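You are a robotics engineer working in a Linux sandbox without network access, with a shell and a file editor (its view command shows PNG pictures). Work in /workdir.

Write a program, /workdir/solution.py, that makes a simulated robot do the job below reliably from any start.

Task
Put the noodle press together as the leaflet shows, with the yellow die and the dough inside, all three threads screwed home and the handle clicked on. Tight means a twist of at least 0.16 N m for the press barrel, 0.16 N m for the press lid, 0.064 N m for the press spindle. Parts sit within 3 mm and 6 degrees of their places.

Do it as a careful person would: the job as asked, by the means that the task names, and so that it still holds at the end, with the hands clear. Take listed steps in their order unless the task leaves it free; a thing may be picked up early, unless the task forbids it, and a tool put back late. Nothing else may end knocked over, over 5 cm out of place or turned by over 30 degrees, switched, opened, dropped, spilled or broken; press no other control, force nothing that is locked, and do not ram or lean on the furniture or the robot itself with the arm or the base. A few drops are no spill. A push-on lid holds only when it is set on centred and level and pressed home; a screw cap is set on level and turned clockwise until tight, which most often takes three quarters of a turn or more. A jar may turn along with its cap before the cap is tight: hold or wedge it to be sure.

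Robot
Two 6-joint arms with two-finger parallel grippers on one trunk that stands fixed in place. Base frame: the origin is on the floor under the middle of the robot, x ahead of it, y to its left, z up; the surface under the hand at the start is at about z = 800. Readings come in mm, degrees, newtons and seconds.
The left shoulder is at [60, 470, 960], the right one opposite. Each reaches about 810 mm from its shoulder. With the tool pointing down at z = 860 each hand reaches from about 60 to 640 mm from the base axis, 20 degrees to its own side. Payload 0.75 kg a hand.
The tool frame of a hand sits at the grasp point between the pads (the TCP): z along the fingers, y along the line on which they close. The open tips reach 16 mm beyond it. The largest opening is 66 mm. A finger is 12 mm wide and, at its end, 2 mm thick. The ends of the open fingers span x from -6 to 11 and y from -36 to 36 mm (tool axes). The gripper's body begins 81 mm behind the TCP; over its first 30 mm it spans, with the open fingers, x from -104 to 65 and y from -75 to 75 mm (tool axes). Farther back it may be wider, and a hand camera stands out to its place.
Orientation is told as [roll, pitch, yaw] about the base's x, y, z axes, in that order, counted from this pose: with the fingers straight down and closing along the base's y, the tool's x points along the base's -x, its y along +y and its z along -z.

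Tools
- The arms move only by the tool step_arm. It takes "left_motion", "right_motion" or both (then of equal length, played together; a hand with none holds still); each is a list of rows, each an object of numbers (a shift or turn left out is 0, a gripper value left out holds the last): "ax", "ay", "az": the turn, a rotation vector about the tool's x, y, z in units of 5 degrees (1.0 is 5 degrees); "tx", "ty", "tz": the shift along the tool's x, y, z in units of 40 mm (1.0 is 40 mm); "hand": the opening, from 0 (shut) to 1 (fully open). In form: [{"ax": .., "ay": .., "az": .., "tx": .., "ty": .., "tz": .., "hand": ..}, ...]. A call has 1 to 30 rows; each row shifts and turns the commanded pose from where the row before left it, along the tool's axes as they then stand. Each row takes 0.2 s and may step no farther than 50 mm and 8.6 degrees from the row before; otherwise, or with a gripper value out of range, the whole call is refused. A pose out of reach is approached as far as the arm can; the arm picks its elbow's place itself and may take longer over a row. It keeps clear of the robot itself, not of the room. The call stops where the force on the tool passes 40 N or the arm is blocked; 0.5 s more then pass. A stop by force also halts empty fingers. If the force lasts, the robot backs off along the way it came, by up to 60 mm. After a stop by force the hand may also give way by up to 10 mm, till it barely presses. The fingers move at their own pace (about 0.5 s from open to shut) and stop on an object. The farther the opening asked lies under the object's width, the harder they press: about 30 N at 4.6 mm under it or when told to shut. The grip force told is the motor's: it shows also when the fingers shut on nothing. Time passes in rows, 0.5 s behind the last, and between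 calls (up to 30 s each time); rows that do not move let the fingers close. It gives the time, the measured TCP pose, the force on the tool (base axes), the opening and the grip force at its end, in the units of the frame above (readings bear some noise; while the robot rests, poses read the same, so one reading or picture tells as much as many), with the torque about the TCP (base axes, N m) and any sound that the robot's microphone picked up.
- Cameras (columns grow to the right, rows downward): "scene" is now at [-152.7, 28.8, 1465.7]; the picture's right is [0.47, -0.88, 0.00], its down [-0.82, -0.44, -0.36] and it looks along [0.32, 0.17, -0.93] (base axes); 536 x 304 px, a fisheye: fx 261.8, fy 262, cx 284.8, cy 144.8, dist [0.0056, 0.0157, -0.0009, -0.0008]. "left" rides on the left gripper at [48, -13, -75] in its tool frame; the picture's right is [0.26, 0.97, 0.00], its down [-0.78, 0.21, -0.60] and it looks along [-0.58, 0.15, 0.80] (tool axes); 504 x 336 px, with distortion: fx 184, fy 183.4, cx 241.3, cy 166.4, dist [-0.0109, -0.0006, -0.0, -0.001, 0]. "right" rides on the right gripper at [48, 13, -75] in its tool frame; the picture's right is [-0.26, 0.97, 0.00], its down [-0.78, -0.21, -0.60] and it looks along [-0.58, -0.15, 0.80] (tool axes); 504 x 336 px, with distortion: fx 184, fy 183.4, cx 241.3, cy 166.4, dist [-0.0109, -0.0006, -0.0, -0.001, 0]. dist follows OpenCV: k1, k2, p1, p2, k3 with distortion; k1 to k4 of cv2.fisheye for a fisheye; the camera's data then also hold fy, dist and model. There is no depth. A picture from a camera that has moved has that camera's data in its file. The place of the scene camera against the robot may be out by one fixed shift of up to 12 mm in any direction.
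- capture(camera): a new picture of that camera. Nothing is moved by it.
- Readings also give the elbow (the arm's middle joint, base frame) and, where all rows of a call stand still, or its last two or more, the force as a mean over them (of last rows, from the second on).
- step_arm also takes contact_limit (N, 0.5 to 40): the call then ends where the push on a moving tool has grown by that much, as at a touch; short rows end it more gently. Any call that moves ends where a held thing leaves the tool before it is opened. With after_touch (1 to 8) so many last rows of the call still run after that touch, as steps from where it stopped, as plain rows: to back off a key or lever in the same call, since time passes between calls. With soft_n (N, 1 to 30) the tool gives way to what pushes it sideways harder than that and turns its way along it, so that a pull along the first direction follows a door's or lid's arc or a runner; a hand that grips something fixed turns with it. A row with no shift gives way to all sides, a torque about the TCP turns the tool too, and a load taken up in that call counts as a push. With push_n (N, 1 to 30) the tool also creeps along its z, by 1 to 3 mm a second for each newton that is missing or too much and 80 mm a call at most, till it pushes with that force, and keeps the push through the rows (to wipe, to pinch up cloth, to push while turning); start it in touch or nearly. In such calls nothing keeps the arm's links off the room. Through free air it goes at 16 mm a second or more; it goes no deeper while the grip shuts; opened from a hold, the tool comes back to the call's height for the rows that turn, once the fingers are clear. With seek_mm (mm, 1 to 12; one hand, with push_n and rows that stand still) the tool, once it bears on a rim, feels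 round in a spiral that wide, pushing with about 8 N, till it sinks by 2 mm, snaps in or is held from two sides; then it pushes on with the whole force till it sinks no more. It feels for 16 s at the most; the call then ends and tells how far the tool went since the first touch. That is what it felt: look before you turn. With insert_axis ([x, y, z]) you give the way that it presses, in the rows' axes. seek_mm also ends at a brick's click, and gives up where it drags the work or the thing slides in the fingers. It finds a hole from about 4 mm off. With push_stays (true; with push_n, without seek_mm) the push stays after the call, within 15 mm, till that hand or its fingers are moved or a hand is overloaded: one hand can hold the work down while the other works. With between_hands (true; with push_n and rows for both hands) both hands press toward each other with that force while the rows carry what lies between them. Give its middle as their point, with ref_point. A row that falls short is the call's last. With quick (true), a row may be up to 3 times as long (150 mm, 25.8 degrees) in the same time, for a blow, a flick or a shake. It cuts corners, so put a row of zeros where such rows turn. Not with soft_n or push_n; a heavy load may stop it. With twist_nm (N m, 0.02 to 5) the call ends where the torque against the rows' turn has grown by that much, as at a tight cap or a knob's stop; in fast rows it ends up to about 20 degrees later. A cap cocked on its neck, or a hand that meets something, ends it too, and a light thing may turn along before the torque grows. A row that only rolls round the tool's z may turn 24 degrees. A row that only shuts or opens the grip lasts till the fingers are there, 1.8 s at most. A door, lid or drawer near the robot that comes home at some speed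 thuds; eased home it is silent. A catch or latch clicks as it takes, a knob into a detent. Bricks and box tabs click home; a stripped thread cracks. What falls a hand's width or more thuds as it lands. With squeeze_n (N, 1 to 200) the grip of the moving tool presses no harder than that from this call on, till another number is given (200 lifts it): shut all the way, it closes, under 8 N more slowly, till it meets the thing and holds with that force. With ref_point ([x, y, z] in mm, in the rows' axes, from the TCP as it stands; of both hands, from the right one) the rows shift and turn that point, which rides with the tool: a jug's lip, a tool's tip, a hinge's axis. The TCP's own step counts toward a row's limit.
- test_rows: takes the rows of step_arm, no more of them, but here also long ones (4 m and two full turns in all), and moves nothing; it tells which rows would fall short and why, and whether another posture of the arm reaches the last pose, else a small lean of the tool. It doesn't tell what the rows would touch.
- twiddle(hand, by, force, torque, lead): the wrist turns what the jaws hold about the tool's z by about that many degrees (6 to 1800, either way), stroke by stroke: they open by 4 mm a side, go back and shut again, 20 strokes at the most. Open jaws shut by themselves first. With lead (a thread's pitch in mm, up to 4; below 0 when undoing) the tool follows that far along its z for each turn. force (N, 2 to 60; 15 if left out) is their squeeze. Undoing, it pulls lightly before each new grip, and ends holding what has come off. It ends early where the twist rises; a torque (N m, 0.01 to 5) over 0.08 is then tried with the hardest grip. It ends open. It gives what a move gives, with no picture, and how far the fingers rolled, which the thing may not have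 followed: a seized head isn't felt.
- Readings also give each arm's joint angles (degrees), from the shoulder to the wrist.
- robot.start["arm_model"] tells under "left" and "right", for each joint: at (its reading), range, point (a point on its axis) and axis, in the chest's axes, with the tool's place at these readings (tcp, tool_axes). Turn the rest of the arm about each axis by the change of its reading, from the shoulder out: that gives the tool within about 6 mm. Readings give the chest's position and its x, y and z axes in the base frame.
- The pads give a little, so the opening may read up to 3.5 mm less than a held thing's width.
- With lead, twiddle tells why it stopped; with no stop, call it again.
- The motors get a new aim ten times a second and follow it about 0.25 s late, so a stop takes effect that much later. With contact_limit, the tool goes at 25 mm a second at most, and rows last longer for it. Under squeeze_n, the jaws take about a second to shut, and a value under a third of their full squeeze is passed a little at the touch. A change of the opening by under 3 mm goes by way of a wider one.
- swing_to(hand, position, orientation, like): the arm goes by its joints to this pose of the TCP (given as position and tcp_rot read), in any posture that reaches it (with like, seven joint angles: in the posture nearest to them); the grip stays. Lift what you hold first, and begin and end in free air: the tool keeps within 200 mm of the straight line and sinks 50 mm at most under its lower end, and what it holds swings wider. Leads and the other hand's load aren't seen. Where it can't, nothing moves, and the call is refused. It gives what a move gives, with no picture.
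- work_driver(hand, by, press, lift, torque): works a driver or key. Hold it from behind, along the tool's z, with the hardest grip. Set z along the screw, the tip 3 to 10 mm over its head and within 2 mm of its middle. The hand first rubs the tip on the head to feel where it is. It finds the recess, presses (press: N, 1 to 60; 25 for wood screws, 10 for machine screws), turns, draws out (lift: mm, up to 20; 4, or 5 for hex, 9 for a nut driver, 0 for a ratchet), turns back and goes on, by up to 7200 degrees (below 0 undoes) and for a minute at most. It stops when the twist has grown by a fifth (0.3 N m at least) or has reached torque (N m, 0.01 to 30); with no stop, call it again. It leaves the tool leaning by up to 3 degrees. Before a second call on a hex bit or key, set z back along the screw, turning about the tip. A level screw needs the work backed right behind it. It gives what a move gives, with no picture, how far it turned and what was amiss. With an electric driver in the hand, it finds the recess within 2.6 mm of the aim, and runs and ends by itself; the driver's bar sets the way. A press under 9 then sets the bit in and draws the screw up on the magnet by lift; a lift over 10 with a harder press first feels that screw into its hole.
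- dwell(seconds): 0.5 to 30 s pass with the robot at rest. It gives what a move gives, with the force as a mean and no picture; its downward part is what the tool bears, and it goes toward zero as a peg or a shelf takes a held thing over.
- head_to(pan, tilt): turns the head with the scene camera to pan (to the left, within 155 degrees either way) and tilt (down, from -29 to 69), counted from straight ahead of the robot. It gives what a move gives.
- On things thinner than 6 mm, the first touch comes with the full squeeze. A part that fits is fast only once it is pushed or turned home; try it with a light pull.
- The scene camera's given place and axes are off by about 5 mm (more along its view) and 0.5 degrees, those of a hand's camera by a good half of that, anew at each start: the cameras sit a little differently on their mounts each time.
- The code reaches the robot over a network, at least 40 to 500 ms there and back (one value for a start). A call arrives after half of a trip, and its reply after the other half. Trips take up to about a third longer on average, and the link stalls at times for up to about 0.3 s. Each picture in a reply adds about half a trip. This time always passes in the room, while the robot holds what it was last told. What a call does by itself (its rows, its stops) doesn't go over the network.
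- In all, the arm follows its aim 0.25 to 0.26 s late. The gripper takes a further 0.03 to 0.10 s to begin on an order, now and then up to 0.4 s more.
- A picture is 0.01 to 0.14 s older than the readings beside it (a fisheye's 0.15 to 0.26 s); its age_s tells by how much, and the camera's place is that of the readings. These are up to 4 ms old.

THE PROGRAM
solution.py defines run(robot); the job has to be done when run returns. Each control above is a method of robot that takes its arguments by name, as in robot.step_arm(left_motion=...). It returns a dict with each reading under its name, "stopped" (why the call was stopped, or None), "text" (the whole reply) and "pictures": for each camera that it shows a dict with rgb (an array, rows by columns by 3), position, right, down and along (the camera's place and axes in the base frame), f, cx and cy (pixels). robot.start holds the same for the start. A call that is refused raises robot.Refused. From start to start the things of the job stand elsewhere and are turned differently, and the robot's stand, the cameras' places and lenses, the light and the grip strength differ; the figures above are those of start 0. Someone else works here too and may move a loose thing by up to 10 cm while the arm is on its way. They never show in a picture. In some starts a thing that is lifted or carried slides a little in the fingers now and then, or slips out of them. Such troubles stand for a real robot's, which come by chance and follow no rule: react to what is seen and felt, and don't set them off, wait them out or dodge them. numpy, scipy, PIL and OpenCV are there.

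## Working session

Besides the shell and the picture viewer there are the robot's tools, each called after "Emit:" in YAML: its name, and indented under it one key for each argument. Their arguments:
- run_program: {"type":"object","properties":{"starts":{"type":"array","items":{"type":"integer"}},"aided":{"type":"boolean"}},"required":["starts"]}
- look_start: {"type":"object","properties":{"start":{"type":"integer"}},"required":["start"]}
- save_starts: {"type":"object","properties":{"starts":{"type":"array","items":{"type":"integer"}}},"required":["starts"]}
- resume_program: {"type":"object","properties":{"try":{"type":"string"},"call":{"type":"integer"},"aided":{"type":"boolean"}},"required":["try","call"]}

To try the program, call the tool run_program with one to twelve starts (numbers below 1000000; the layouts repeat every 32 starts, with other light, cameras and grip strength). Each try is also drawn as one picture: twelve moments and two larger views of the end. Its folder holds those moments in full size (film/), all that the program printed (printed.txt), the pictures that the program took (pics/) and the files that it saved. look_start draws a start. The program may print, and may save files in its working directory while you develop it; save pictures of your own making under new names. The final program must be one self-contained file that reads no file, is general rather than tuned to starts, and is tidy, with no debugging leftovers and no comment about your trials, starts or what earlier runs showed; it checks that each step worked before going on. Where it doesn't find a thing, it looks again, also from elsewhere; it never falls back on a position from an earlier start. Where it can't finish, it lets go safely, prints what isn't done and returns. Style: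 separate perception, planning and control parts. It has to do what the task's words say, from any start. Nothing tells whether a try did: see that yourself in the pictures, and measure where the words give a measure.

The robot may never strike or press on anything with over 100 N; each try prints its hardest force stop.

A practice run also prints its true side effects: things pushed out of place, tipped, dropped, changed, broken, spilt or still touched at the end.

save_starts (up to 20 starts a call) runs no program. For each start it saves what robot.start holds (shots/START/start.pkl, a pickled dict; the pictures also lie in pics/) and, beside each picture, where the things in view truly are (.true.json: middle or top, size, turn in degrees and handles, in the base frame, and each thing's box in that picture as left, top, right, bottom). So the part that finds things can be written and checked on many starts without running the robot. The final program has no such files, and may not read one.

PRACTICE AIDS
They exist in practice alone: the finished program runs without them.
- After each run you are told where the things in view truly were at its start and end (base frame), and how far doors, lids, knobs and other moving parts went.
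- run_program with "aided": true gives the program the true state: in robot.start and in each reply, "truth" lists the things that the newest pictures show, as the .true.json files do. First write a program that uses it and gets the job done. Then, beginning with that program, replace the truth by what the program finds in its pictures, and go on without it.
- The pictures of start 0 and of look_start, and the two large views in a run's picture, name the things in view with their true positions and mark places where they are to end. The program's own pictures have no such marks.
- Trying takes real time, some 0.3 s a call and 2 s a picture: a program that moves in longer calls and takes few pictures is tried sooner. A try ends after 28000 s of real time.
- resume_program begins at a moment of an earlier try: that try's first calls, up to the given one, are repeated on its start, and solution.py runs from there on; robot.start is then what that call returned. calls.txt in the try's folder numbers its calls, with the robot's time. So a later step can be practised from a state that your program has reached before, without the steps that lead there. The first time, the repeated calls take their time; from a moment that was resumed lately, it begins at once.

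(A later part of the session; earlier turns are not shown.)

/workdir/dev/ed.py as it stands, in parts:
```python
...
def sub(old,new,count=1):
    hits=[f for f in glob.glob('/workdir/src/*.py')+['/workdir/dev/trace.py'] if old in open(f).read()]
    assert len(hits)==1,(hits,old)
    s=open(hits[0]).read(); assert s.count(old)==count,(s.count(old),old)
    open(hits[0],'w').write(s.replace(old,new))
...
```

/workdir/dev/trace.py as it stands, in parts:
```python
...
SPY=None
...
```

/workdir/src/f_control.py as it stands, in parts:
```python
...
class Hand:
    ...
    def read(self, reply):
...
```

Emit:
run_program:
  starts: [145,146,147,148,150,152]
  aided: true

```text
start 145: the program crashed; ended at 1484 s after 518 calls; force stops 0; side effects: none; picture: runs/035_start145/film.png
truly, at the start (base frame, mm): noodle press stand middle [358.0, 49.0, 841.0], turned 0.0 degrees; yellow noodle die middle [321.0, 498.0, 808.0], turned -138.0 degrees; dough log middle [259.0, 327.0, 835.0], turned 126.0 degrees; press piston middle [325.0, 191.0, 818.0], turned 61.0 degrees; press barrel middle [570.0, -7.0, 850.0], turned 25.0 degrees; press lid middle [361.0, -132.0, 825.0], turned -65.0 degrees; press spindle middle [350.0, -260.0, 856.0], turned -98.0 degrees; press handle middle [307.0, -349.0, 816.0], turned -19.0 degrees; blue noodle die middle [261.0, 250.0, 818.0], turned -93.0 degrees; white draining board middle [317.0, -170.0, 820.0], turned -91.0 degrees; white draining board middle [310.0, 323.0, 805.0], turned -93.0 degrees; green noodle die middle [269.0, 400.0, 818.0], turned -93.0 degrees; large folded baking paper sheet middle [532.0, 25.0, 800.0], its own corners [[453.0, -155.0, 800.0], [453.0, -155.0, 800.0], [452.0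, 205.0, 800.0], [452.0, 205.0, 800.0]], 52% lying open; noodle press leaflet middle [526.0, 454.0, 933.0], turned -91.0 degrees; kettle switch middle [653.0, 233.0, 838.0], turned to 0.0 degrees (shut 0.0, open 14.0)
truly, at the end (base frame, mm): noodle press stand middle [293.0, 55.0, 841.0], turned 1.0 degrees; press piston middle [294.0, 55.0, 954.0], turned -142.0 degrees; press barrel middle [293.0, 55.0, 920.0], turned -75.0 degrees; press lid middle [321.0, 324.0, 825.0], turned 93.0 degrees; press spindle middle [350.0, -260.0, 856.0], turned -98.0 degrees; press handle middle [307.0, -349.0, 816.0], turned -19.0 degrees; green noodle die middle [270.0, 400.0, 818.0], turned -93.0 degrees; noodle press leaflet middle [526.0, 454.0, 933.0], turned -91.0 degrees; white draining board middle [310.0, 323.0, 805.0], turned -93.0 degrees; blue noodle die middle [261.0, 250.0, 818.0], turned -93.0 degrees; white draining board middle [317.0, -170.0, 820.0], turned -91.0 degrees
truly, parts that move: kettle switch turns from 0 (shut) to 14 (open) degrees: 0 at the start, 0 to 0 on the way, 0 at the end; kitchen scale tare button slides from 0 (shut) to 2 (open) mm: -0 at the start, -0 to -0 on the way, -0 at the end; kettle lid turns from 0 (shut) to 82 (open) degrees: -0 at the start, -0 to -0 on the way, -0 at the end; carton flap turns from 0 (shut) to 170 (open) degrees: 0 at the start, 0 to 0 on the way, 0 at the end
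[714] piston: the fingers met something on the way to it
[774] piston: the arm was stopped on its way
[870] piston: it cannot be set on the way it is held
[1114] lid: the arm was stopped on its way
[1196] lid: it is no longer where it was
[1232] lid: it is no longer where it was
[1273] lid: it is no longer where it was
[1310] lid: the other hand cannot take it
[1373] lid: the arm was stopped on its way
[1405] lid: it is no longer where it was
[1434] lid: the arm was stopped on its way
[1456] lid: the arm was stopped on its way
[1484] Not done: lid, spindle, handle
Traceback (most recent call last):
  File "solution.py", line 2707, in run
    c=SPY.job.calibration; pickle.dump(dict(state=c.state,cov=c.covariance,mounts=c.mounts,truth=SPY.truth,start={k:v for k,v in robot.start.items() if k!='pictures'},ground=SPY.job.scene.ground and SPY.job.scene.ground.__dict__),open('cal.pkl','wb'))
                           ~~~~~~~~~~~^^^^^^^^^^^^^^^^^^^^^^^^^^^^^^^^^^^^^^^^^^^^^^^^^^^^^^^^^^^^^^^^^^^^^^^^^^^^^^^^^^^^^^^^^^^^^^^^^^^^^^^^^^^^^^^^^^^^^^^^^^^^^^^^^^^^^^^^^^^^^^^^^^^^^^^^^^^^^^^^^^^^^^^^^^^^^^^^^^^^^^^^^^^^^^^^^^^^^^^^^^^^^^^^^^^^^
_pickle.PicklingError: Can't pickle <class '<run_path>.Hull'>: import of module '<run_path>' failed

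start 146: the program crashed; ended at 987 s after 431 calls; force stops 0; side effects: none; picture: runs/035_start146/film.png
truly, at the start (base frame, mm): noodle press stand middle [335.0, 70.0, 841.0], turned -90.0 degrees; yellow noodle die middle [348.0, 337.0, 818.0], turned -100.0 degrees; dough log middle [350.0, 427.0, 835.0], turned -90.0 degrees; press piston middle [347.0, 236.0, 822.0], turned 67.0 degrees; press barrel middle [309.0, -366.0, 826.0], turned 177.0 degrees; press lid middle [343.0, -85.0, 825.0], turned 127.0 degrees; press spindle middle [227.0, -95.0, 856.0], turned -48.0 degrees; press handle middle [433.0, -216.0, 816.0], turned 104.0 degrees; blue noodle die middle [263.0, 271.0, 818.0], turned -90.0 degrees; white draining board middle [309.0, -181.0, 820.0], turned -92.0 degrees; white draining board middle [308.0, 346.0, 805.0], turned -90.0 degrees; green noodle die middle [263.0, 421.0, 818.0], turned -90.0 degrees; large folded baking paper sheet middle [532.0, 25.0, 800.0], its own corners [[453.0, -155.0, 800.0], [453.0, -155.0, 800.0], [452.0, 205.0, 800.0], [452.0, 205.0, 800.0]], 52% lying open; noodle press leaflet middle [519.0, 429.0, 933.0], turned -89.0 degrees; kettle switch middle [653.0, 233.0, 838.0], turned to 0.0 degrees (shut 0.0, open 14.0)
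truly, at the end (base frame, mm): noodle press stand middle [335.0, 71.0, 841.0], turned -90.0 degrees; press piston middle [334.0, 71.0, 954.0], turned -20.0 degrees; press barrel middle [335.0, 71.0, 920.0], turned 91.0 degrees; press lid middle [335.0, 71.0, 974.0], turned 142.0 degrees; press spindle middle [227.0, -95.0, 856.0], turned -48.0 degrees; press handle middle [433.0, -216.0, 816.0], turned 104.0 degrees; blue noodle die middle [263.0, 271.0, 818.0], turned -90.0 degrees; large folded baking paper sheet middle [539.0, 36.0, 800.0], its own corners [[455.0, -142.0, 800.0], [455.0, -142.0, 800.0], [465.0, 218.0, 802.0], [465.0, 218.0, 800.0]], 52% lying open; white draining board middle [309.0, -181.0, 820.0], turned -92.0 degrees; white draining board middle [308.0, 346.0, 805.0], turned -90.0 degrees; kettle switch middle [653.0, 233.0, 838.0], turned to 0.0 degrees (shut 0.0, open 14.0); green noodle die middle [263.0, 421.0, 818.0], turned -90.0 degrees; noodle press leaflet middle [519.0, 429.0, 933.0], turned -89.0 degrees; kitchen scale tare button middle [677.0, -109.0, 819.0], slid to -0.0 (shut 0.0, open 2.0)
truly, parts that move: kettle switch turns from 0 (shut) to 14 (open) degrees: 0 at the start, 0 to 0 on the way, 0 at the end; kitchen scale tare button slides from 0 (shut) to 2 (open) mm: -0 at the start, -0 to -0 on the way, -0 at the end; kettle lid turns from 0 (shut) to 82 (open) degrees: -0 at the start, -0 to -0 on the way, -0 at the end; carton flap turns from 0 (shut) to 170 (open) degrees: 0 at the start, 0 to 0 on the way, 0 at the end
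cut short
Traceback (most recent call last):
  File "solution.py", line 2707, in run
    c=SPY.job.calibration; pickle.dump(dict(state=c.state,cov=c.covariance,mounts=c.mounts,truth=SPY.truth,start={k:v for k,v in robot.start.items() if k!='pictures'},ground=SPY.job.scene.ground and SPY.job.scene.ground.__dict__),open('cal.pkl','wb'))
                           ~~~~~~~~~~~^^^^^^^^^^^^^^^^^^^^^^^^^^^^^^^^^^^^^^^^^^^^^^^^^^^^^^^^^^^^^^^^^^^^^^^^^^^^^^^^^^^^^^^^^^^^^^^^^^^^^^^^^^^^^^^^^^^^^^^^^^^^^^^^^^^^^^^^^^^^^^^^^^^^^^^^^^^^^^^^^^^^^^^^^^^^^^^^^^^^^^^^^^^^^^^^^^^^^^^^^^^^^^^^^^^^^
_pickle.PicklingError: Can't pickle <class '<run_path>.Hull'>: import of module '<run_path>' failed

start 147: the program crashed; ended at 1193 s after 556 calls; force stops 0; side effects: none; picture: runs/035_start147/film.png
truly, at the start (base frame, mm): noodle press stand middle [433.0, 69.0, 841.0], turned 22.0 degrees; yellow noodle die middle [429.0, 230.0, 818.0], turned 14.0 degrees; dough log middle [497.0, 329.0, 835.0], turned -178.0 degrees; press piston middle [481.0, 439.0, 818.0], turned 166.0 degrees; press barrel middle [519.0, -138.0, 860.0], turned -48.0 degrees; press lid middle [440.0, -344.0, 815.0], turned -99.0 degrees; press spindle middle [360.0, -67.0, 856.0], turned -79.0 degrees; press handle middle [418.0, -176.0, 826.0], turned -126.0 degrees; blue noodle die middle [366.0, 248.0, 818.0], turned -96.0 degrees; white draining board middle [425.0, -175.0, 820.0], turned -90.0 degrees; white draining board middle [418.0, 318.0, 805.0], turned -96.0 degrees; green noodle die middle [381.0, 398.0, 818.0], turned -96.0 degrees; large folded baking paper sheet middle [632.0, 25.0, 800.0], its own corners [[553.0, -155.0, 800.0], [553.0, -155.0, 800.0],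 [552.0, 205.0, 800.0], [552.0, 205.0, 800.0]], 52% lying open
truly, at the end (base frame, mm): noodle press stand middle [391.0, 104.0, 841.0], turned 17.0 degrees; press piston middle [391.0, 104.0, 954.0], turned -36.0 degrees; press barrel middle [391.0, 104.0, 920.0], turned -149.0 degrees; press lid middle [391.0, 104.0, 974.0], turned -156.0 degrees; press spindle middle [360.0, -67.0, 856.0], turned -79.0 degrees; press handle middle [418.0, -176.0, 826.0], turned -126.0 degrees; blue noodle die middle [366.0, 248.0, 818.0], turned -96.0 degrees; white draining board middle [418.0, 318.0, 805.0], turned -96.0 degrees; large folded baking paper sheet middle [632.0, 25.0, 800.0], its own corners [[553.0, -155.0, 800.0], [553.0, -155.0, 800.0], [552.0, 205.0, 800.0], [552.0, 205.0, 800.0]], 52% lying open; white draining board middle [425.0, -175.0, 820.0], turned -90.0 degrees; green noodle die middle [373.0, 403.0, 818.0], turned -99.0 degrees; kettle switch middle [753.0, 232.0, 838.0], turned to 0.0 degrees (shut 0.0, open 14.0); noodle press leaflet middle [640.0, 435.0, 933.0], turned -90.0 degrees
truly, parts that move: kettle switch turns from 0 (shut) to 14 (open) degrees: 0 at the start, 0 to 0 on the way, 0 at the end; kettle lid turns from 0 (shut) to 82 (open) degrees: -0 at the start, -0 to -0 on the way, -0 at the end; left wide cupboard door turns from 0 (shut) to 108 (open) degrees: 0 at the start, 0 to 0 on the way, 0 at the end; kitchen scale tare button slides from 0 (shut) to 2 (open) mm: -0 at the start, -0 to -0 on the way, -0 at the end; top drawer slides from 0 (shut) to 595 (open) mm: 0 at the start, 0 to 0 on the way, 0 at the end; second drawer slides from 0 (shut) to 595 (open) mm: 0 at the start, 0 to 0 on the way, 0 at the end; carton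 flap turns from 0 (shut) to 170 (open) degrees: 0 at the start, 0 to 0 on the way, 0 at the end
[216] die: the arm was stopped on its way
[652] piston: the fingers did not close on it as they should
[697] piston: the fingers did not close on it as they should
[732] piston: the fingers did not close on it as they should
[766] piston: the fingers did not close on it as they should
[808] piston: the fingers did not close on it as they should
[837] piston: the fingers did not close on it as they should
[878] piston: the fingers did not close on it as they should
cut short
Traceback (most recent call last):
  File "solution.py", line 2707, in run
    c=SPY.job.calibration; pickle.dump(dict(state=c.state,cov=c.covariance,mounts=c.mounts,truth=SPY.truth,start={k:v for k,v in robot.start.items() if k!='pictures'},ground=SPY.job.scene.ground and SPY.job.scene.ground.__dict__),open('cal.pkl','wb'))
                           ~~~~~~~~~~~^^^^^^^^^^^^^^^^^^^^^^^^^^^^^^^^^^^^^^^^^^^^^^^^^^^^^^^^^^^^^^^^^^^^^^^^^^^^^^^^^^^^^^^^^^^^^^^^^^^^^^^^^^^^^^^^^^^^^^^^^^^^^^^^^^^^^^^^^^^^^^^^^^^^^^^^^^^^^^^^^^^^^^^^^^^^^^^^^^^^^^^^^^^^^^^^^^^^^^^^^^^^^^^^^^^^^
_pickle.PicklingError: Can't pickle <class '<run_path>.Hull'>: import of module '<run_path>' failed

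start 148: the program crashed; ended at 1040 s after 480 calls; force stops 0; side effects: none; picture: runs/035_start148/film.png
truly, at the start (base frame, mm): noodle press stand middle [428.0, 71.0, 841.0], turned -91.0 degrees; yellow noodle die middle [608.0, 99.0, 808.0], turned 169.0 degrees; dough log middle [471.0, 216.0, 835.0], turned -173.0 degrees; press piston middle [386.0, 462.0, 812.0], turned 175.0 degrees; press barrel middle [441.0, -330.0, 850.0], turned 99.0 degrees; press lid middle [390.0, -66.0, 825.0], turned -77.0 degrees; press spindle middle [320.0, 47.0, 846.0], turned -3.0 degrees; press handle middle [351.0, -192.0, 826.0], turned -155.0 degrees; blue noodle die middle [374.0, 239.0, 818.0], turned -89.0 degrees; white draining board middle [425.0, -175.0, 820.0], turned -90.0 degrees; white draining board middle [418.0, 315.0, 805.0], turned -89.0 degrees; green noodle die middle [371.0, 389.0, 818.0], turned -89.0 degrees; large folded baking paper sheet middle [632.0, 25.0, 800.0], its own corners [[553.0, -155.0, 800.0], [553.0, -155.0, 800.0], [552.0, 205.0, 800.0], [552.0, 205.0, 800.0]], 52% lying open
truly, at the end (base frame, mm): noodle press stand middle [414.0, 94.0, 841.0], turned -94.0 degrees; press piston middle [414.0, 95.0, 954.0], turned -68.0 degrees; press barrel middle [414.0, 94.0, 920.0], turned 69.0 degrees; press lid middle [414.0, 94.0, 974.0], turned -57.0 degrees; press spindle middle [320.0, 47.0, 846.0], turned -3.0 degrees; press handle middle [351.0, -192.0, 826.0], turned -155.0 degrees; blue noodle die middle [374.0, 239.0, 818.0], turned -89.0 degrees; white draining board middle [418.0, 315.0, 805.0], turned -89.0 degrees; large folded baking paper sheet middle [632.0, 25.0, 800.0], its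 own corners [[553.0, -155.0, 800.0], [553.0, -155.0, 800.0], [552.0, 205.0, 800.0], [552.0, 205.0, 800.0]], 52% lying open; white draining board middle [425.0, -175.0, 820.0], turned -90.0 degrees; green noodle die middle [371.0, 389.0, 818.0], turned -89.0 degrees; noodle press leaflet middle [640.0, 435.0, 933.0], turned -90.0 degrees
truly, parts that move: kitchen scale tare button slides from 0 (shut) to 2 (open) mm: -0 at the start, -0 to -0 on the way, -0 at the end; kettle switch turns from 0 (shut) to 14 (open) degrees: 0 at the start, 0 to 0 on the way, 0 at the end; kettle lid turns from 0 (shut) to 82 (open) degrees: -0 at the start, -0 to -0 on the way, -0 at the end; top drawer slides from 0 (shut) to 595 (open) mm: 0 at the start, 0 to 0 on the way, 0 at the end; carton flap turns from 0 (shut) to 170 (open) degrees: 0 at the start, 0 to 0 on the way, 0 at the end; second drawer slides from 0 (shut) to 595 (open) mm: 0 at the start, 0 to 0 on the way, 0 at the end; left wide cupboard door turns from 0 (shut) to 108 (open) degrees: 0 at the start, 0 to 0 on the way, 0 at the end; right wide cupboard door turns from 0 (shut) to 108 (open) degrees: 0 at the start, 0 to 0 on the way, 0 at the end
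[614] piston: the arm was stopped on its way
[848] lid: it cannot be set on the way it is held
cut short
Traceback (most recent call last):
  File "solution.py", line 2707, in run
    c=SPY.job.calibration; pickle.dump(dict(state=c.state,cov=c.covariance,mounts=c.mounts,truth=SPY.truth,start={k:v for k,v in robot.start.items() if k!='pictures'},ground=SPY.job.scene.ground and SPY.job.scene.ground.__dict__),open('cal.pkl','wb'))
                           ~~~~~~~~~~~^^^^^^^^^^^^^^^^^^^^^^^^^^^^^^^^^^^^^^^^^^^^^^^^^^^^^^^^^^^^^^^^^^^^^^^^^^^^^^^^^^^^^^^^^^^^^^^^^^^^^^^^^^^^^^^^^^^^^^^^^^^^^^^^^^^^^^^^^^^^^^^^^^^^^^^^^^^^^^^^^^^^^^^^^^^^^^^^^^^^^^^^^^^^^^^^^^^^^^^^^^^^^^^^^^^^^
_pickle.PicklingError: Can't pickle <class '<run_path>.Hull'>: import of module '<run_path>' failed

start 150: the program crashed; ended at 1025 s after 479 calls; force stops 0; side effects: none; picture: runs/035_start150/film.png
truly, at the start (base frame, mm): noodle press stand middle [340.0, 56.0, 841.0], turned -91.0 degrees; yellow noodle die middle [394.0, 197.0, 813.0], turned 10.0 degrees; dough log middle [391.0, 291.0, 835.0], turned -174.0 degrees; press piston middle [503.0, 59.0, 812.0], turned 137.0 degrees; press barrel middle [374.0, -114.0, 860.0], turned -156.0 degrees; press lid middle [389.0, -209.0, 825.0], turned 53.0 degrees; press spindle middle [539.0, 19.0, 811.0], turned 163.0 degrees; press handle middle [276.0, -261.0, 826.0], turned 51.0 degrees; blue noodle die middle [331.0, 249.0, 818.0], turned -90.0 degrees; white draining board middle [363.0, -190.0, 820.0], turned -89.0 degrees; white draining board middle [376.0, 324.0, 805.0], turned -90.0 degrees; green noodle die middle [330.0, 399.0, 818.0], turned -90.0 degrees; noodle press leaflet middle [590.0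, 435.0, 933.0], turned -90.0 degrees; large folded baking paper sheet middle [583.0, 26.0, 800.0], its own corners [[505.0, -155.0, 800.0], [505.0, -155.0, 800.0], [500.0, 205.0, 800.0], [500.0, 205.0, 800.0]], 52% lying open; kettle switch middle [703.0, 233.0, 838.0], turned to 0.0 degrees (shut 0.0, open 14.0); kettle lid middle [801.0, 285.0, 1015.0], turned to -0.0 degrees (shut 0.0, open 82.0)
truly, at the end (base frame, mm): noodle press stand middle [318.0, 87.0, 841.0], turned -92.0 degrees; press piston middle [319.0, 87.0, 954.0], turned 80.0 degrees; press barrel middle [318.0, 87.0, 920.0], turned -175.0 degrees; press lid middle [318.0, 87.0, 974.0], turned -130.0 degrees; press spindle middle [539.0, 19.0, 811.0], turned 163.0 degrees; press handle middle [276.0, -261.0, 826.0], turned 51.0 degrees; blue noodle die middle [331.0, 249.0, 818.0], turned -90.0 degrees; white draining board middle [376.0, 324.0, 805.0], turned -90.0 degrees; large folded baking paper sheet middle [583.0, 26.0, 800.0], its own corners [[505.0, -155.0, 800.0], [505.0, -155.0, 800.0], [500.0, 205.0, 800.0], [500.0, 205.0, 800.0]], 52% lying open; white draining board middle [363.0, -190.0, 820.0], turned -89.0 degrees; green noodle die middle [330.0, 399.0, 818.0], turned -90.0 degrees; kettle switch middle [703.0, 233.0, 838.0], turned to 0.0 degrees (shut 0.0, open 14.0)
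truly, parts that move: kettle switch turns from 0 (shut) to 14 (open) degrees: 0 at the start, 0 to 0 on the way, 0 at the end; kettle lid turns from 0 (shut) to 82 (open) degrees: -0 at the start, -0 to -0 on the way, -0 at the end; kitchen scale tare button slides from 0 (shut) to 2 (open) mm: -0 at the start, -0 to -0 on the way, -0 at the end; left wide cupboard door turns from 0 (shut) to 108 (open) degrees: 0 at the start, 0 to 0 on the way, 0 at the end; top drawer slides from 0 (shut) to 595 (open) mm: 0 at the start, 0 to 0 on the way, 0 at the end
[506] dough: it slipped out of the fingers
[541] dough: the arm was stopped on its way
[578] dough: the arm was stopped on its way
[705] piston: there is no way for the arm
cut short
Traceback (most recent call last):
  File "solution.py", line 2707, in run
    c=SPY.job.calibration; pickle.dump(dict(state=c.state,cov=c.covariance,mounts=c.mounts,truth=SPY.truth,start={k:v for k,v in robot.start.items() if k!='pictures'},ground=SPY.job.scene.ground and SPY.job.scene.ground.__dict__),open('cal.pkl','wb'))
                           ~~~~~~~~~~~^^^^^^^^^^^^^^^^^^^^^^^^^^^^^^^^^^^^^^^^^^^^^^^^^^^^^^^^^^^^^^^^^^^^^^^^^^^^^^^^^^^^^^^^^^^^^^^^^^^^^^^^^^^^^^^^^^^^^^^^^^^^^^^^^^^^^^^^^^^^^^^^^^^^^^^^^^^^^^^^^^^^^^^^^^^^^^^^^^^^^^^^^^^^^^^^^^^^^^^^^^^^^^^^^^^^^
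_pickle.PicklingError: Can't pickle <class '<run_path>.Hull'>: import of module '<run_path>' failed

start 152: the program crashed; ended at 913 s after 404 calls; force stops 0; side effects: none; picture: runs/035_start152/film.png
truly, at the start (base frame, mm): noodle press stand middle [435.0, 120.0, 841.0], turned -90.0 degrees; yellow noodle die middle [326.0, 119.0, 808.0], turned -82.0 degrees; dough log middle [479.0, 389.0, 835.0], turned -114.0 degrees; press piston middle [590.0, 66.0, 812.0], turned 79.0 degrees; press barrel middle [413.0, -207.0, 860.0], turned 137.0 degrees; press lid middle [467.0, -111.0, 825.0], turned -136.0 degrees; press spindle middle [489.0, 240.0, 846.0], turned -96.0 degrees; press handle middle [309.0, -195.0, 816.0], turned -95.0 degrees; white draining board middle [445.0, -110.0, 820.0], turned -89.0 degrees; blue noodle die middle [378.0, 305.0, 818.0], turned -88.0 degrees; white draining board middle [420.0, 381.0, 805.0], turned -88.0 degrees; green noodle die middle [373.0, 455.0, 818.0], turned -88.0 degrees; noodle press leaflet middle [640.0, 485.0, 933.0], turned -90.0 degrees
truly, at the end (base frame, mm): noodle press stand middle [377.0, 124.0, 841.0], turned -89.0 degrees; press piston middle [438.0, 381.0, 822.0], turned 117.0 degrees; press barrel middle [377.0, 124.0, 920.0], turned 87.0 degrees; press lid middle [467.0, -111.0, 825.0], turned -136.0 degrees; press spindle middle [489.0, 240.0, 846.0], turned -96.0 degrees; press handle middle [309.0, -195.0, 816.0], turned -95.0 degrees; green noodle die middle [373.0, 455.0, 818.0], turned -88.0 degrees; blue noodle die middle [378.0, 305.0, 818.0], turned -88.0 degrees; white draining board middle [420.0, 381.0, 805.0], turned -88.0 degrees;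 noodle press leaflet middle [640.0, 485.0, 933.0], turned -90.0 degrees
truly, parts that move: kitchen scale tare button slides from 0 (shut) to 2 (open) mm: -0 at the start, -0 to -0 on the way, -0 at the end; kettle switch turns from 0 (shut) to 14 (open) degrees: 0 at the start, 0 to 0 on the way, 0 at the end; kettle lid turns from 0 (shut) to 82 (open) degrees: -0 at the start, -0 to -0 on the way, -0 at the end; right wide cupboard door turns from 0 (shut) to 108 (open) degrees: 0 at the start, 0 to 0 on the way, 0 at the end; top drawer slides from 0 (shut) to 595 (open) mm: 0 at the start, 0 to 0 on the way, 0 at the end; left wide cupboard door turns from 0 (shut) to 108 (open) degrees: 0 at the start, 0 to 0 on the way, 0 at the end
[217] die: the arm was stopped on its way
[633] piston: the fingers did not close on it as they should
[665] piston: the fingers did not close on it as they should
[696] piston: the fingers did not close on it as they should
[733] piston: the fingers did not close on it as they should
[767] piston: the fingers did not close on it as they should
[805] piston: the fingers did not close on it as they should
[837] piston: the fingers did not close on it as they should
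[871] piston: the fingers did not close on it as they should
[904] piston: the fingers did not close on it as they should
[913] Not done: piston, lid, spindle, handle
Traceback (most recent call last):
  File "solution.py", line 2707, in run
    c=SPY.job.calibration; pickle.dump(dict(state=c.state,cov=c.covariance,mounts=c.mounts,truth=SPY.truth,start={k:v for k,v in robot.start.items() if k!='pictures'},ground=SPY.job.scene.ground and SPY.job.scene.ground.__dict__),open('cal.pkl','wb'))
                           ~~~~~~~~~~~^^^^^^^^^^^^^^^^^^^^^^^^^^^^^^^^^^^^^^^^^^^^^^^^^^^^^^^^^^^^^^^^^^^^^^^^^^^^^^^^^^^^^^^^^^^^^^^^^^^^^^^^^^^^^^^^^^^^^^^^^^^^^^^^^^^^^^^^^^^^^^^^^^^^^^^^^^^^^^^^^^^^^^^^^^^^^^^^^^^^^^^^^^^^^^^^^^^^^^^^^^^^^^^^^^^^^
_pickle.PicklingError: Can't pickle <class '<run_path>.Hull'>: import of module '<run_path>' failed
```

```bash
cd /workdir && python3 - <<'E'
s=open('dev/trace.py').read()
s=s.replace("SPY.job.scene.ground.__dict__)","{k:v for k,v in SPY.job.scene.ground.__dict__.items() if k!='clutter'})")
open('dev/trace.py','w').write(s)
E
cat > dev/f <<'E'
#!/bin/bash
W=${W:-135} /workdir/dev/s "$1" "$2" "$3" 2000 | grep -v '^find_press\|^refine pick n3\|^sight rel\|^@[0-9]* find_press\|track\|^stroke\|^lowest_level\|^__init__' | head -${4:-60}
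E
chmod +x dev/f; dev/f 035_start145 'topple piston' 'ZZZ' 120
```

```text
topple piston 4.112646760934114 left w22 lean60 tool-tilt41 hd-94
@58 refine pick n1 s0.71 sh1.00 d[4.7 -4.7 -3 -0.1 -1.5 0] 
approach True [0.8 -1.9 0.7 0.2 -0.1 -0] 
@59 refit_held piston s0.58 sh0.82 d[1.4 -0.3 0.9 0.1 -0.9 0] [322 189.2 870.7] t17 T[323 188 871] t17 y60 z51 
lower 6.2 (to -26) miss[0.3 26.3] touch[336.6 373.3 835.8] 
> carry_out piston t=599.9
@61 examine piston r60 s0.84 [337.3 384.3 821] t134 T[343 379 826] t133 y-39 z-5
direct 11.42 left w44 lean90 tool-tilt44 hd78
relay 3.52 left w44 lean165 tool-tilt31 hd-102
@62 refine pick n1 s0.84 sh1.00 d[-2.2 -0.2 2.2 -0.3 0.6 -0] 
approach True [-1.2 -0.3 0.5 0.3 0.1 -0.3] 
@63 refit_held piston s0.86 sh0.86 d[-1.1 0 -1.7 -1.6 0.1 -0] [336.1 381.4 873.8] t136 T[342 379 877] t134 y-40 z46 
> hand_over piston t=654.8
handing at [302 0 1060] z[0 -1 -0.2] x[-0.7 -0.1 0.7] right w22 lean15 tool-tilt15 hd75
@64 refit_held piston s0.61 sh0.84 d[1.3 0.2 -0.3 0.5 0.4 -0.1] [299.4 -16.2 1054] t90 T[298 -13 1059] t89 y-6 z232 
@65 refine pick n1 s0.67 sh1.00 d[3.9 4.9 -1.9 0.3 -0.2 -0] 
@66 refine pick n1 s0.69 sh1.00 d[-0.9 -1.4 -0.1 -0.5 0.3 -0] 
refine pick n2 s0.68 sh1.00 d[0 0 0 -0.1 0 -0] 
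approach False [11.7 -40.3 -10.5 11.4 3.9 0.1] 
PRINT 713.9 piston: the fingers met something on the way to it
> carry_out piston t=719.3
> hand_over piston t=730.1
handing at [302 150 1140] z[0 -0.9 -0.5] x[0 -0.5 0.9] right w22 lean15 tool-tilt15 hd90
@67 refit_held piston s0.61 sh0.83 d[2.8 -0.1 2 0.4 2.8 0] [301.3 131.7 1137.8] t108 T[303 133 1143] t105 y-10 z310 
@68 refine pick n1 s0.67 sh1.00 d[0.9 7.4 2.2 -0.2 1.8 0] 
PRINT 773.9 piston: the arm was stopped on its way
> carry_out piston t=779.6
> hand_over piston t=785.9
handing at [302 0 1060] z[0 -1 -0.2] x[-1 0 0] right w22 lean15 tool-tilt15 hd-90
@69 refit_held piston s0.53 sh0.82 d[0.1 0.1 -0.1 0.5 -0.8 -0] [300.3 -21.5 1059.1] t100 T[298 -19 1064] t99 y180 z232 
@70 refine pick n1 s0.72 sh1.00 d[-4 -1.5 -2.9 -0.3 -1.2 -0] 
@71 refine pick n1 s0.71 sh1.00 d[1.4 0.2 0.8 0.5 0.7 0] 
refine pick n2 s0.72 sh1.00 d[0 0 0 0 0 -0] 
approach True [0.3 -0.8 1.3 0.1 0.1 0.2] 
@72 refit_held piston s0.73 sh0.70 d[0.9 -0.2 -0.7 -0.1 0 -0] [299.8 -18.4 1061.5] t99 T[297 -17 1060] t99 y-179 z228 
> set_on piston t=834.6
@73 refit_held piston s0.68 sh0.70 d[0 0.1 -0.1 0.1 -0.1 0] [299.3 61.7 1016.4] t0 T[297 61 1017] t1 y-87 z204 
observe REJECTED 
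> put_down 
resting_place [336 -16 811.5] t0
@74 refit_held piston s0.41 sh0.74 d[-0.7 0.2 -5.4 0.5 1.4 -0] [337.4 -15.6 839.4] t1 T[326 -24 844] t3 y30 z30
lower -3.6 (to -26) miss[0 -0.2] touch[337.3 -16.8 822.3] 
PRINT 870.3 piston: it cannot be set on the way it is held
> carry_out piston t=874.2
@76 examine piston r60 s0.63 [330.7 -25.1 813.9] t3 T[323 -27 812] t0 y28 z0
direct 1.31 left w22 lean30 tool-tilt30 hd28
@77 refine pick n1 s0.84 sh0.98 d[-0.2 -1.6 1 -0.4 0.8 0] 
approach True [0.3 -0.1 -1.2 -0.2 0.1 0.2] 
@78 refit_held piston s0.64 sh0.57 d[0.3 -0.5 -0.8 -0.9 1.8 0] [329.5 -25.3 857.5] t2 T[324 -27 856] t1 y28 z43 
> set_on piston t=930.4
@79 refit_held piston s0.61 sh0.58 d[0.1 0 0.1 0.6 0.3 -0] [305.2 76.4 1020.4] t1 T[303 72 1022] t2 y-141 z209 
lower 148.2 (to 146) miss[-1.8 -2.2] touch[303.5 64.3 970.3] 
find_on_press piston s0.71 sh0.67 [0.5 -0.6 142.6] t1.1 T[294 55 954] t0 y-142 z142 
@84 examine lid r60 s0.79 [380.2 -125.7 821.7] t3 T[361 -132 825] t0 y-65 z10
topple lid 5.635577572865658 left w26 lean45 tool-tilt45 hd-33
@85 refine pick n1 s0.87 sh0.93 d[2.4 -4.4 4.3 -1.7 -0.1 0] 
approach True [1.3 -0.8 -1 0 0 -0.1] 
@86 refit_held lid s0.75 sh0.63 d[1.4 -2.1 0.4 -2.4 0 -0.2] [379.1 -119 867.8] t3 T[360 -131 867] t1 y-60 z51 
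lower 6.6 (to -26) miss[-0.3 -25.5] touch[336.3 332.9 837.6] 
> carry_out lid t=1060.1
@88 examine lid r60 s0.75 [350.3 340.1 828.6] t175 T[346 329 825] t180 y-80 z10
direct inf none
relay 3.00 left w59.2 lean180 tool-tilt5 hd-30
@89 refine pick n1 s0.94 sh1.00 d[-4.5 2.3 2.8 0.9 -0.5 0] 
approach True [0.5 -0.2 -0.4 -0.1 -0.1 -0.1] 
@90 refit_held lid s0.81 sh1.00 d[0.7 0.3 -1.1 -0.1 -3.5 0] [346.3 339 875.4] t178 T[347 327 875] t179 y-80 z59 
> hand_over lid t=1104.1
handing at [302 0 1060] z[0 -1 -0.2] x[-0.7 0.1 -0.7] right w26 lean30 tool-tilt30 hd-75
PRINT 1113.7 lid: the arm was stopped on its way
> carry_out lid t=1117.7
@92 examine lid r60 s0.70 [331.1 370.7 821] t171 T[332 360 825] t180 y133 z10
@94 examine lid r60 s0.76 [335.3 371.6 826.9] t175 T[332 360 825] t180 y133 z10
direct inf none
relay 3.00 left w59.2 lean180 tool-tilt5 hd-6
@95 refine pick n1 s0.97 sh1.00 d[-4.2 0.4 1.5 1.6 1.9 0.1] 
approach True [0.9 -1.3 0 0.6 0.3 0.4] 
@96 refit_held lid s0.78 sh1.00 d[1.1 0.3 -1.5 -1.6 -5.7 0.1] [330.2 370.7 877.9] t178 T[332 359 877] t180 y133 z62 
> hand_over lid t=1173.3
handing at [302 0 1060] z[0 -0.9 -0.5] x[-1 0 0] right w26 lean30 tool-tilt30 hd-75
@97 refit_held lid s0.81 sh0.98 d[1.6 0.3 1 1.2 -3.4 -0] [305.5 -18.3 1041.8] t120 T[295 -27 1044] t119 y152 z201 
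@98 refine pick n1 s0.27 sh1.00 d[1 2 -2.7 -0.6 2.7 0] 
@99 refine pick n1 s0.23 sh1.00 d[-0.6 0.1 0.5 2.1 -2.5 -0] 
PRINT 1196.4 lid: it is no longer where it was
> carry_out lid t=1202.4
> hand_over lid t=1208.2
handing at [302 0 1060] z[0 -0.9 -0.5] x[-1 0 0] right w26 lean30 tool-tilt30 hd-75
@100 refit_held lid s0.81 sh0.98 d[0 0 0 0 0 -0] [300.6 -17.7 1053.2] t119 T[290 -26 1056] t118 y152 z213 
@101 refine pick n1 s0.11 sh1.00 d[-3.5 2.3 0.8 -0.8 1.2 0] 
@102 refine pick n1 s0.13 sh1.00 d[3.1 -1 -4 -2.3 -2.3 -0] 
PRINT 1232.4 lid: it is no longer where it was
> carry_out lid t=1238.5
> hand_over lid t=1249.9
handing at [302 0 1060] z[0 -0.9 -0.5] x[-1 0 0] right w26 lean30 tool-tilt30 hd-75
@103 refit_held lid s0.80 sh0.98 d[0 0 0 0 0 -0] [301.2 -16.8 1048.5] t119 T[291 -25 1051] t118 y153 z208 
@104 refine pick n1 s0.13 sh1.00 d[0.5 2.5 -2.7 0.3 0.8 -0] 
@105 refine pick n1 s0.09 sh1.00 d[-0.7 -0.1 1 0.2 0.2 0] 
PRINT 1272.8 lid: it is no longer where it was
> carry_out lid t=1278.8
> hand_over lid t=1290.2
> put_down 
resting_place [324 296 825.8] t180
@106 refit_held lid s0.75 sh0.98 d[0 -0.1 -0.1 0.2 0 -0] [324.4 296 854.2] t179 T[324 285 854] t179 y114 z37 
lower 17.7 (to -26) miss[-4.8 1.6] touch[317.1 299.5 852.9] 
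PRINT 1310.1 lid: the other hand cannot take it
> carry_out lid t=1313.7
@108 examine lid r60 s0.77 [317.2 300.8 826.3] t175 T[318 288 825] t180 y115 z10
direct inf none
relay 3.00 left w59.2 lean180 tool-tilt5 hd180
@109 refine pick n1 s0.97 sh1.00 d[-0.9 1.5 -2.1 0.8 4 0] 
approach True [0.2 -0.9 0.8 0 -0.2 -0.1] 
@110 refit_held lid s0.84 sh0.99 d[0.5 0.6 1.6 1 3 0] [318.2 298.4 877.8] t177 T[317 288 877] t180 y114 z61 
> hand_over lid t=1350.6
handing at [302 0 1060] z[0 -1 -0.2] x[-0.7 0.1 -0.7] right w26 lean30 tool-tilt30 hd-75
@111 refit_held lid s0.79 sh0.99 d[0.1 0 0.1 0.4 -1 0] [305.1 -20.4 1048.6] t100 T[291 -28 1052] t101 y29 z212 
PRINT 1373.1 lid: the arm was stopped on its way
> carry_out lid t=1378.4
> hand_over lid t=1383.5
handing at [302 0 1060] z[0 -1 -0.2] x[-0.7 0.1 -0.7] right w26 lean30 tool-tilt30 hd-75
@112 refit_held lid s0.80 sh0.99 d[0 0 0 -0.1 0 -0] [304.1 -22.3 1057.7] t100 T[291 -30 1062] t100 y26 z222 
@113 refine pick n1 s0.18 sh1.00 d[-5.9 -5.3 -4.8 -0.3 2.1 0] 
```

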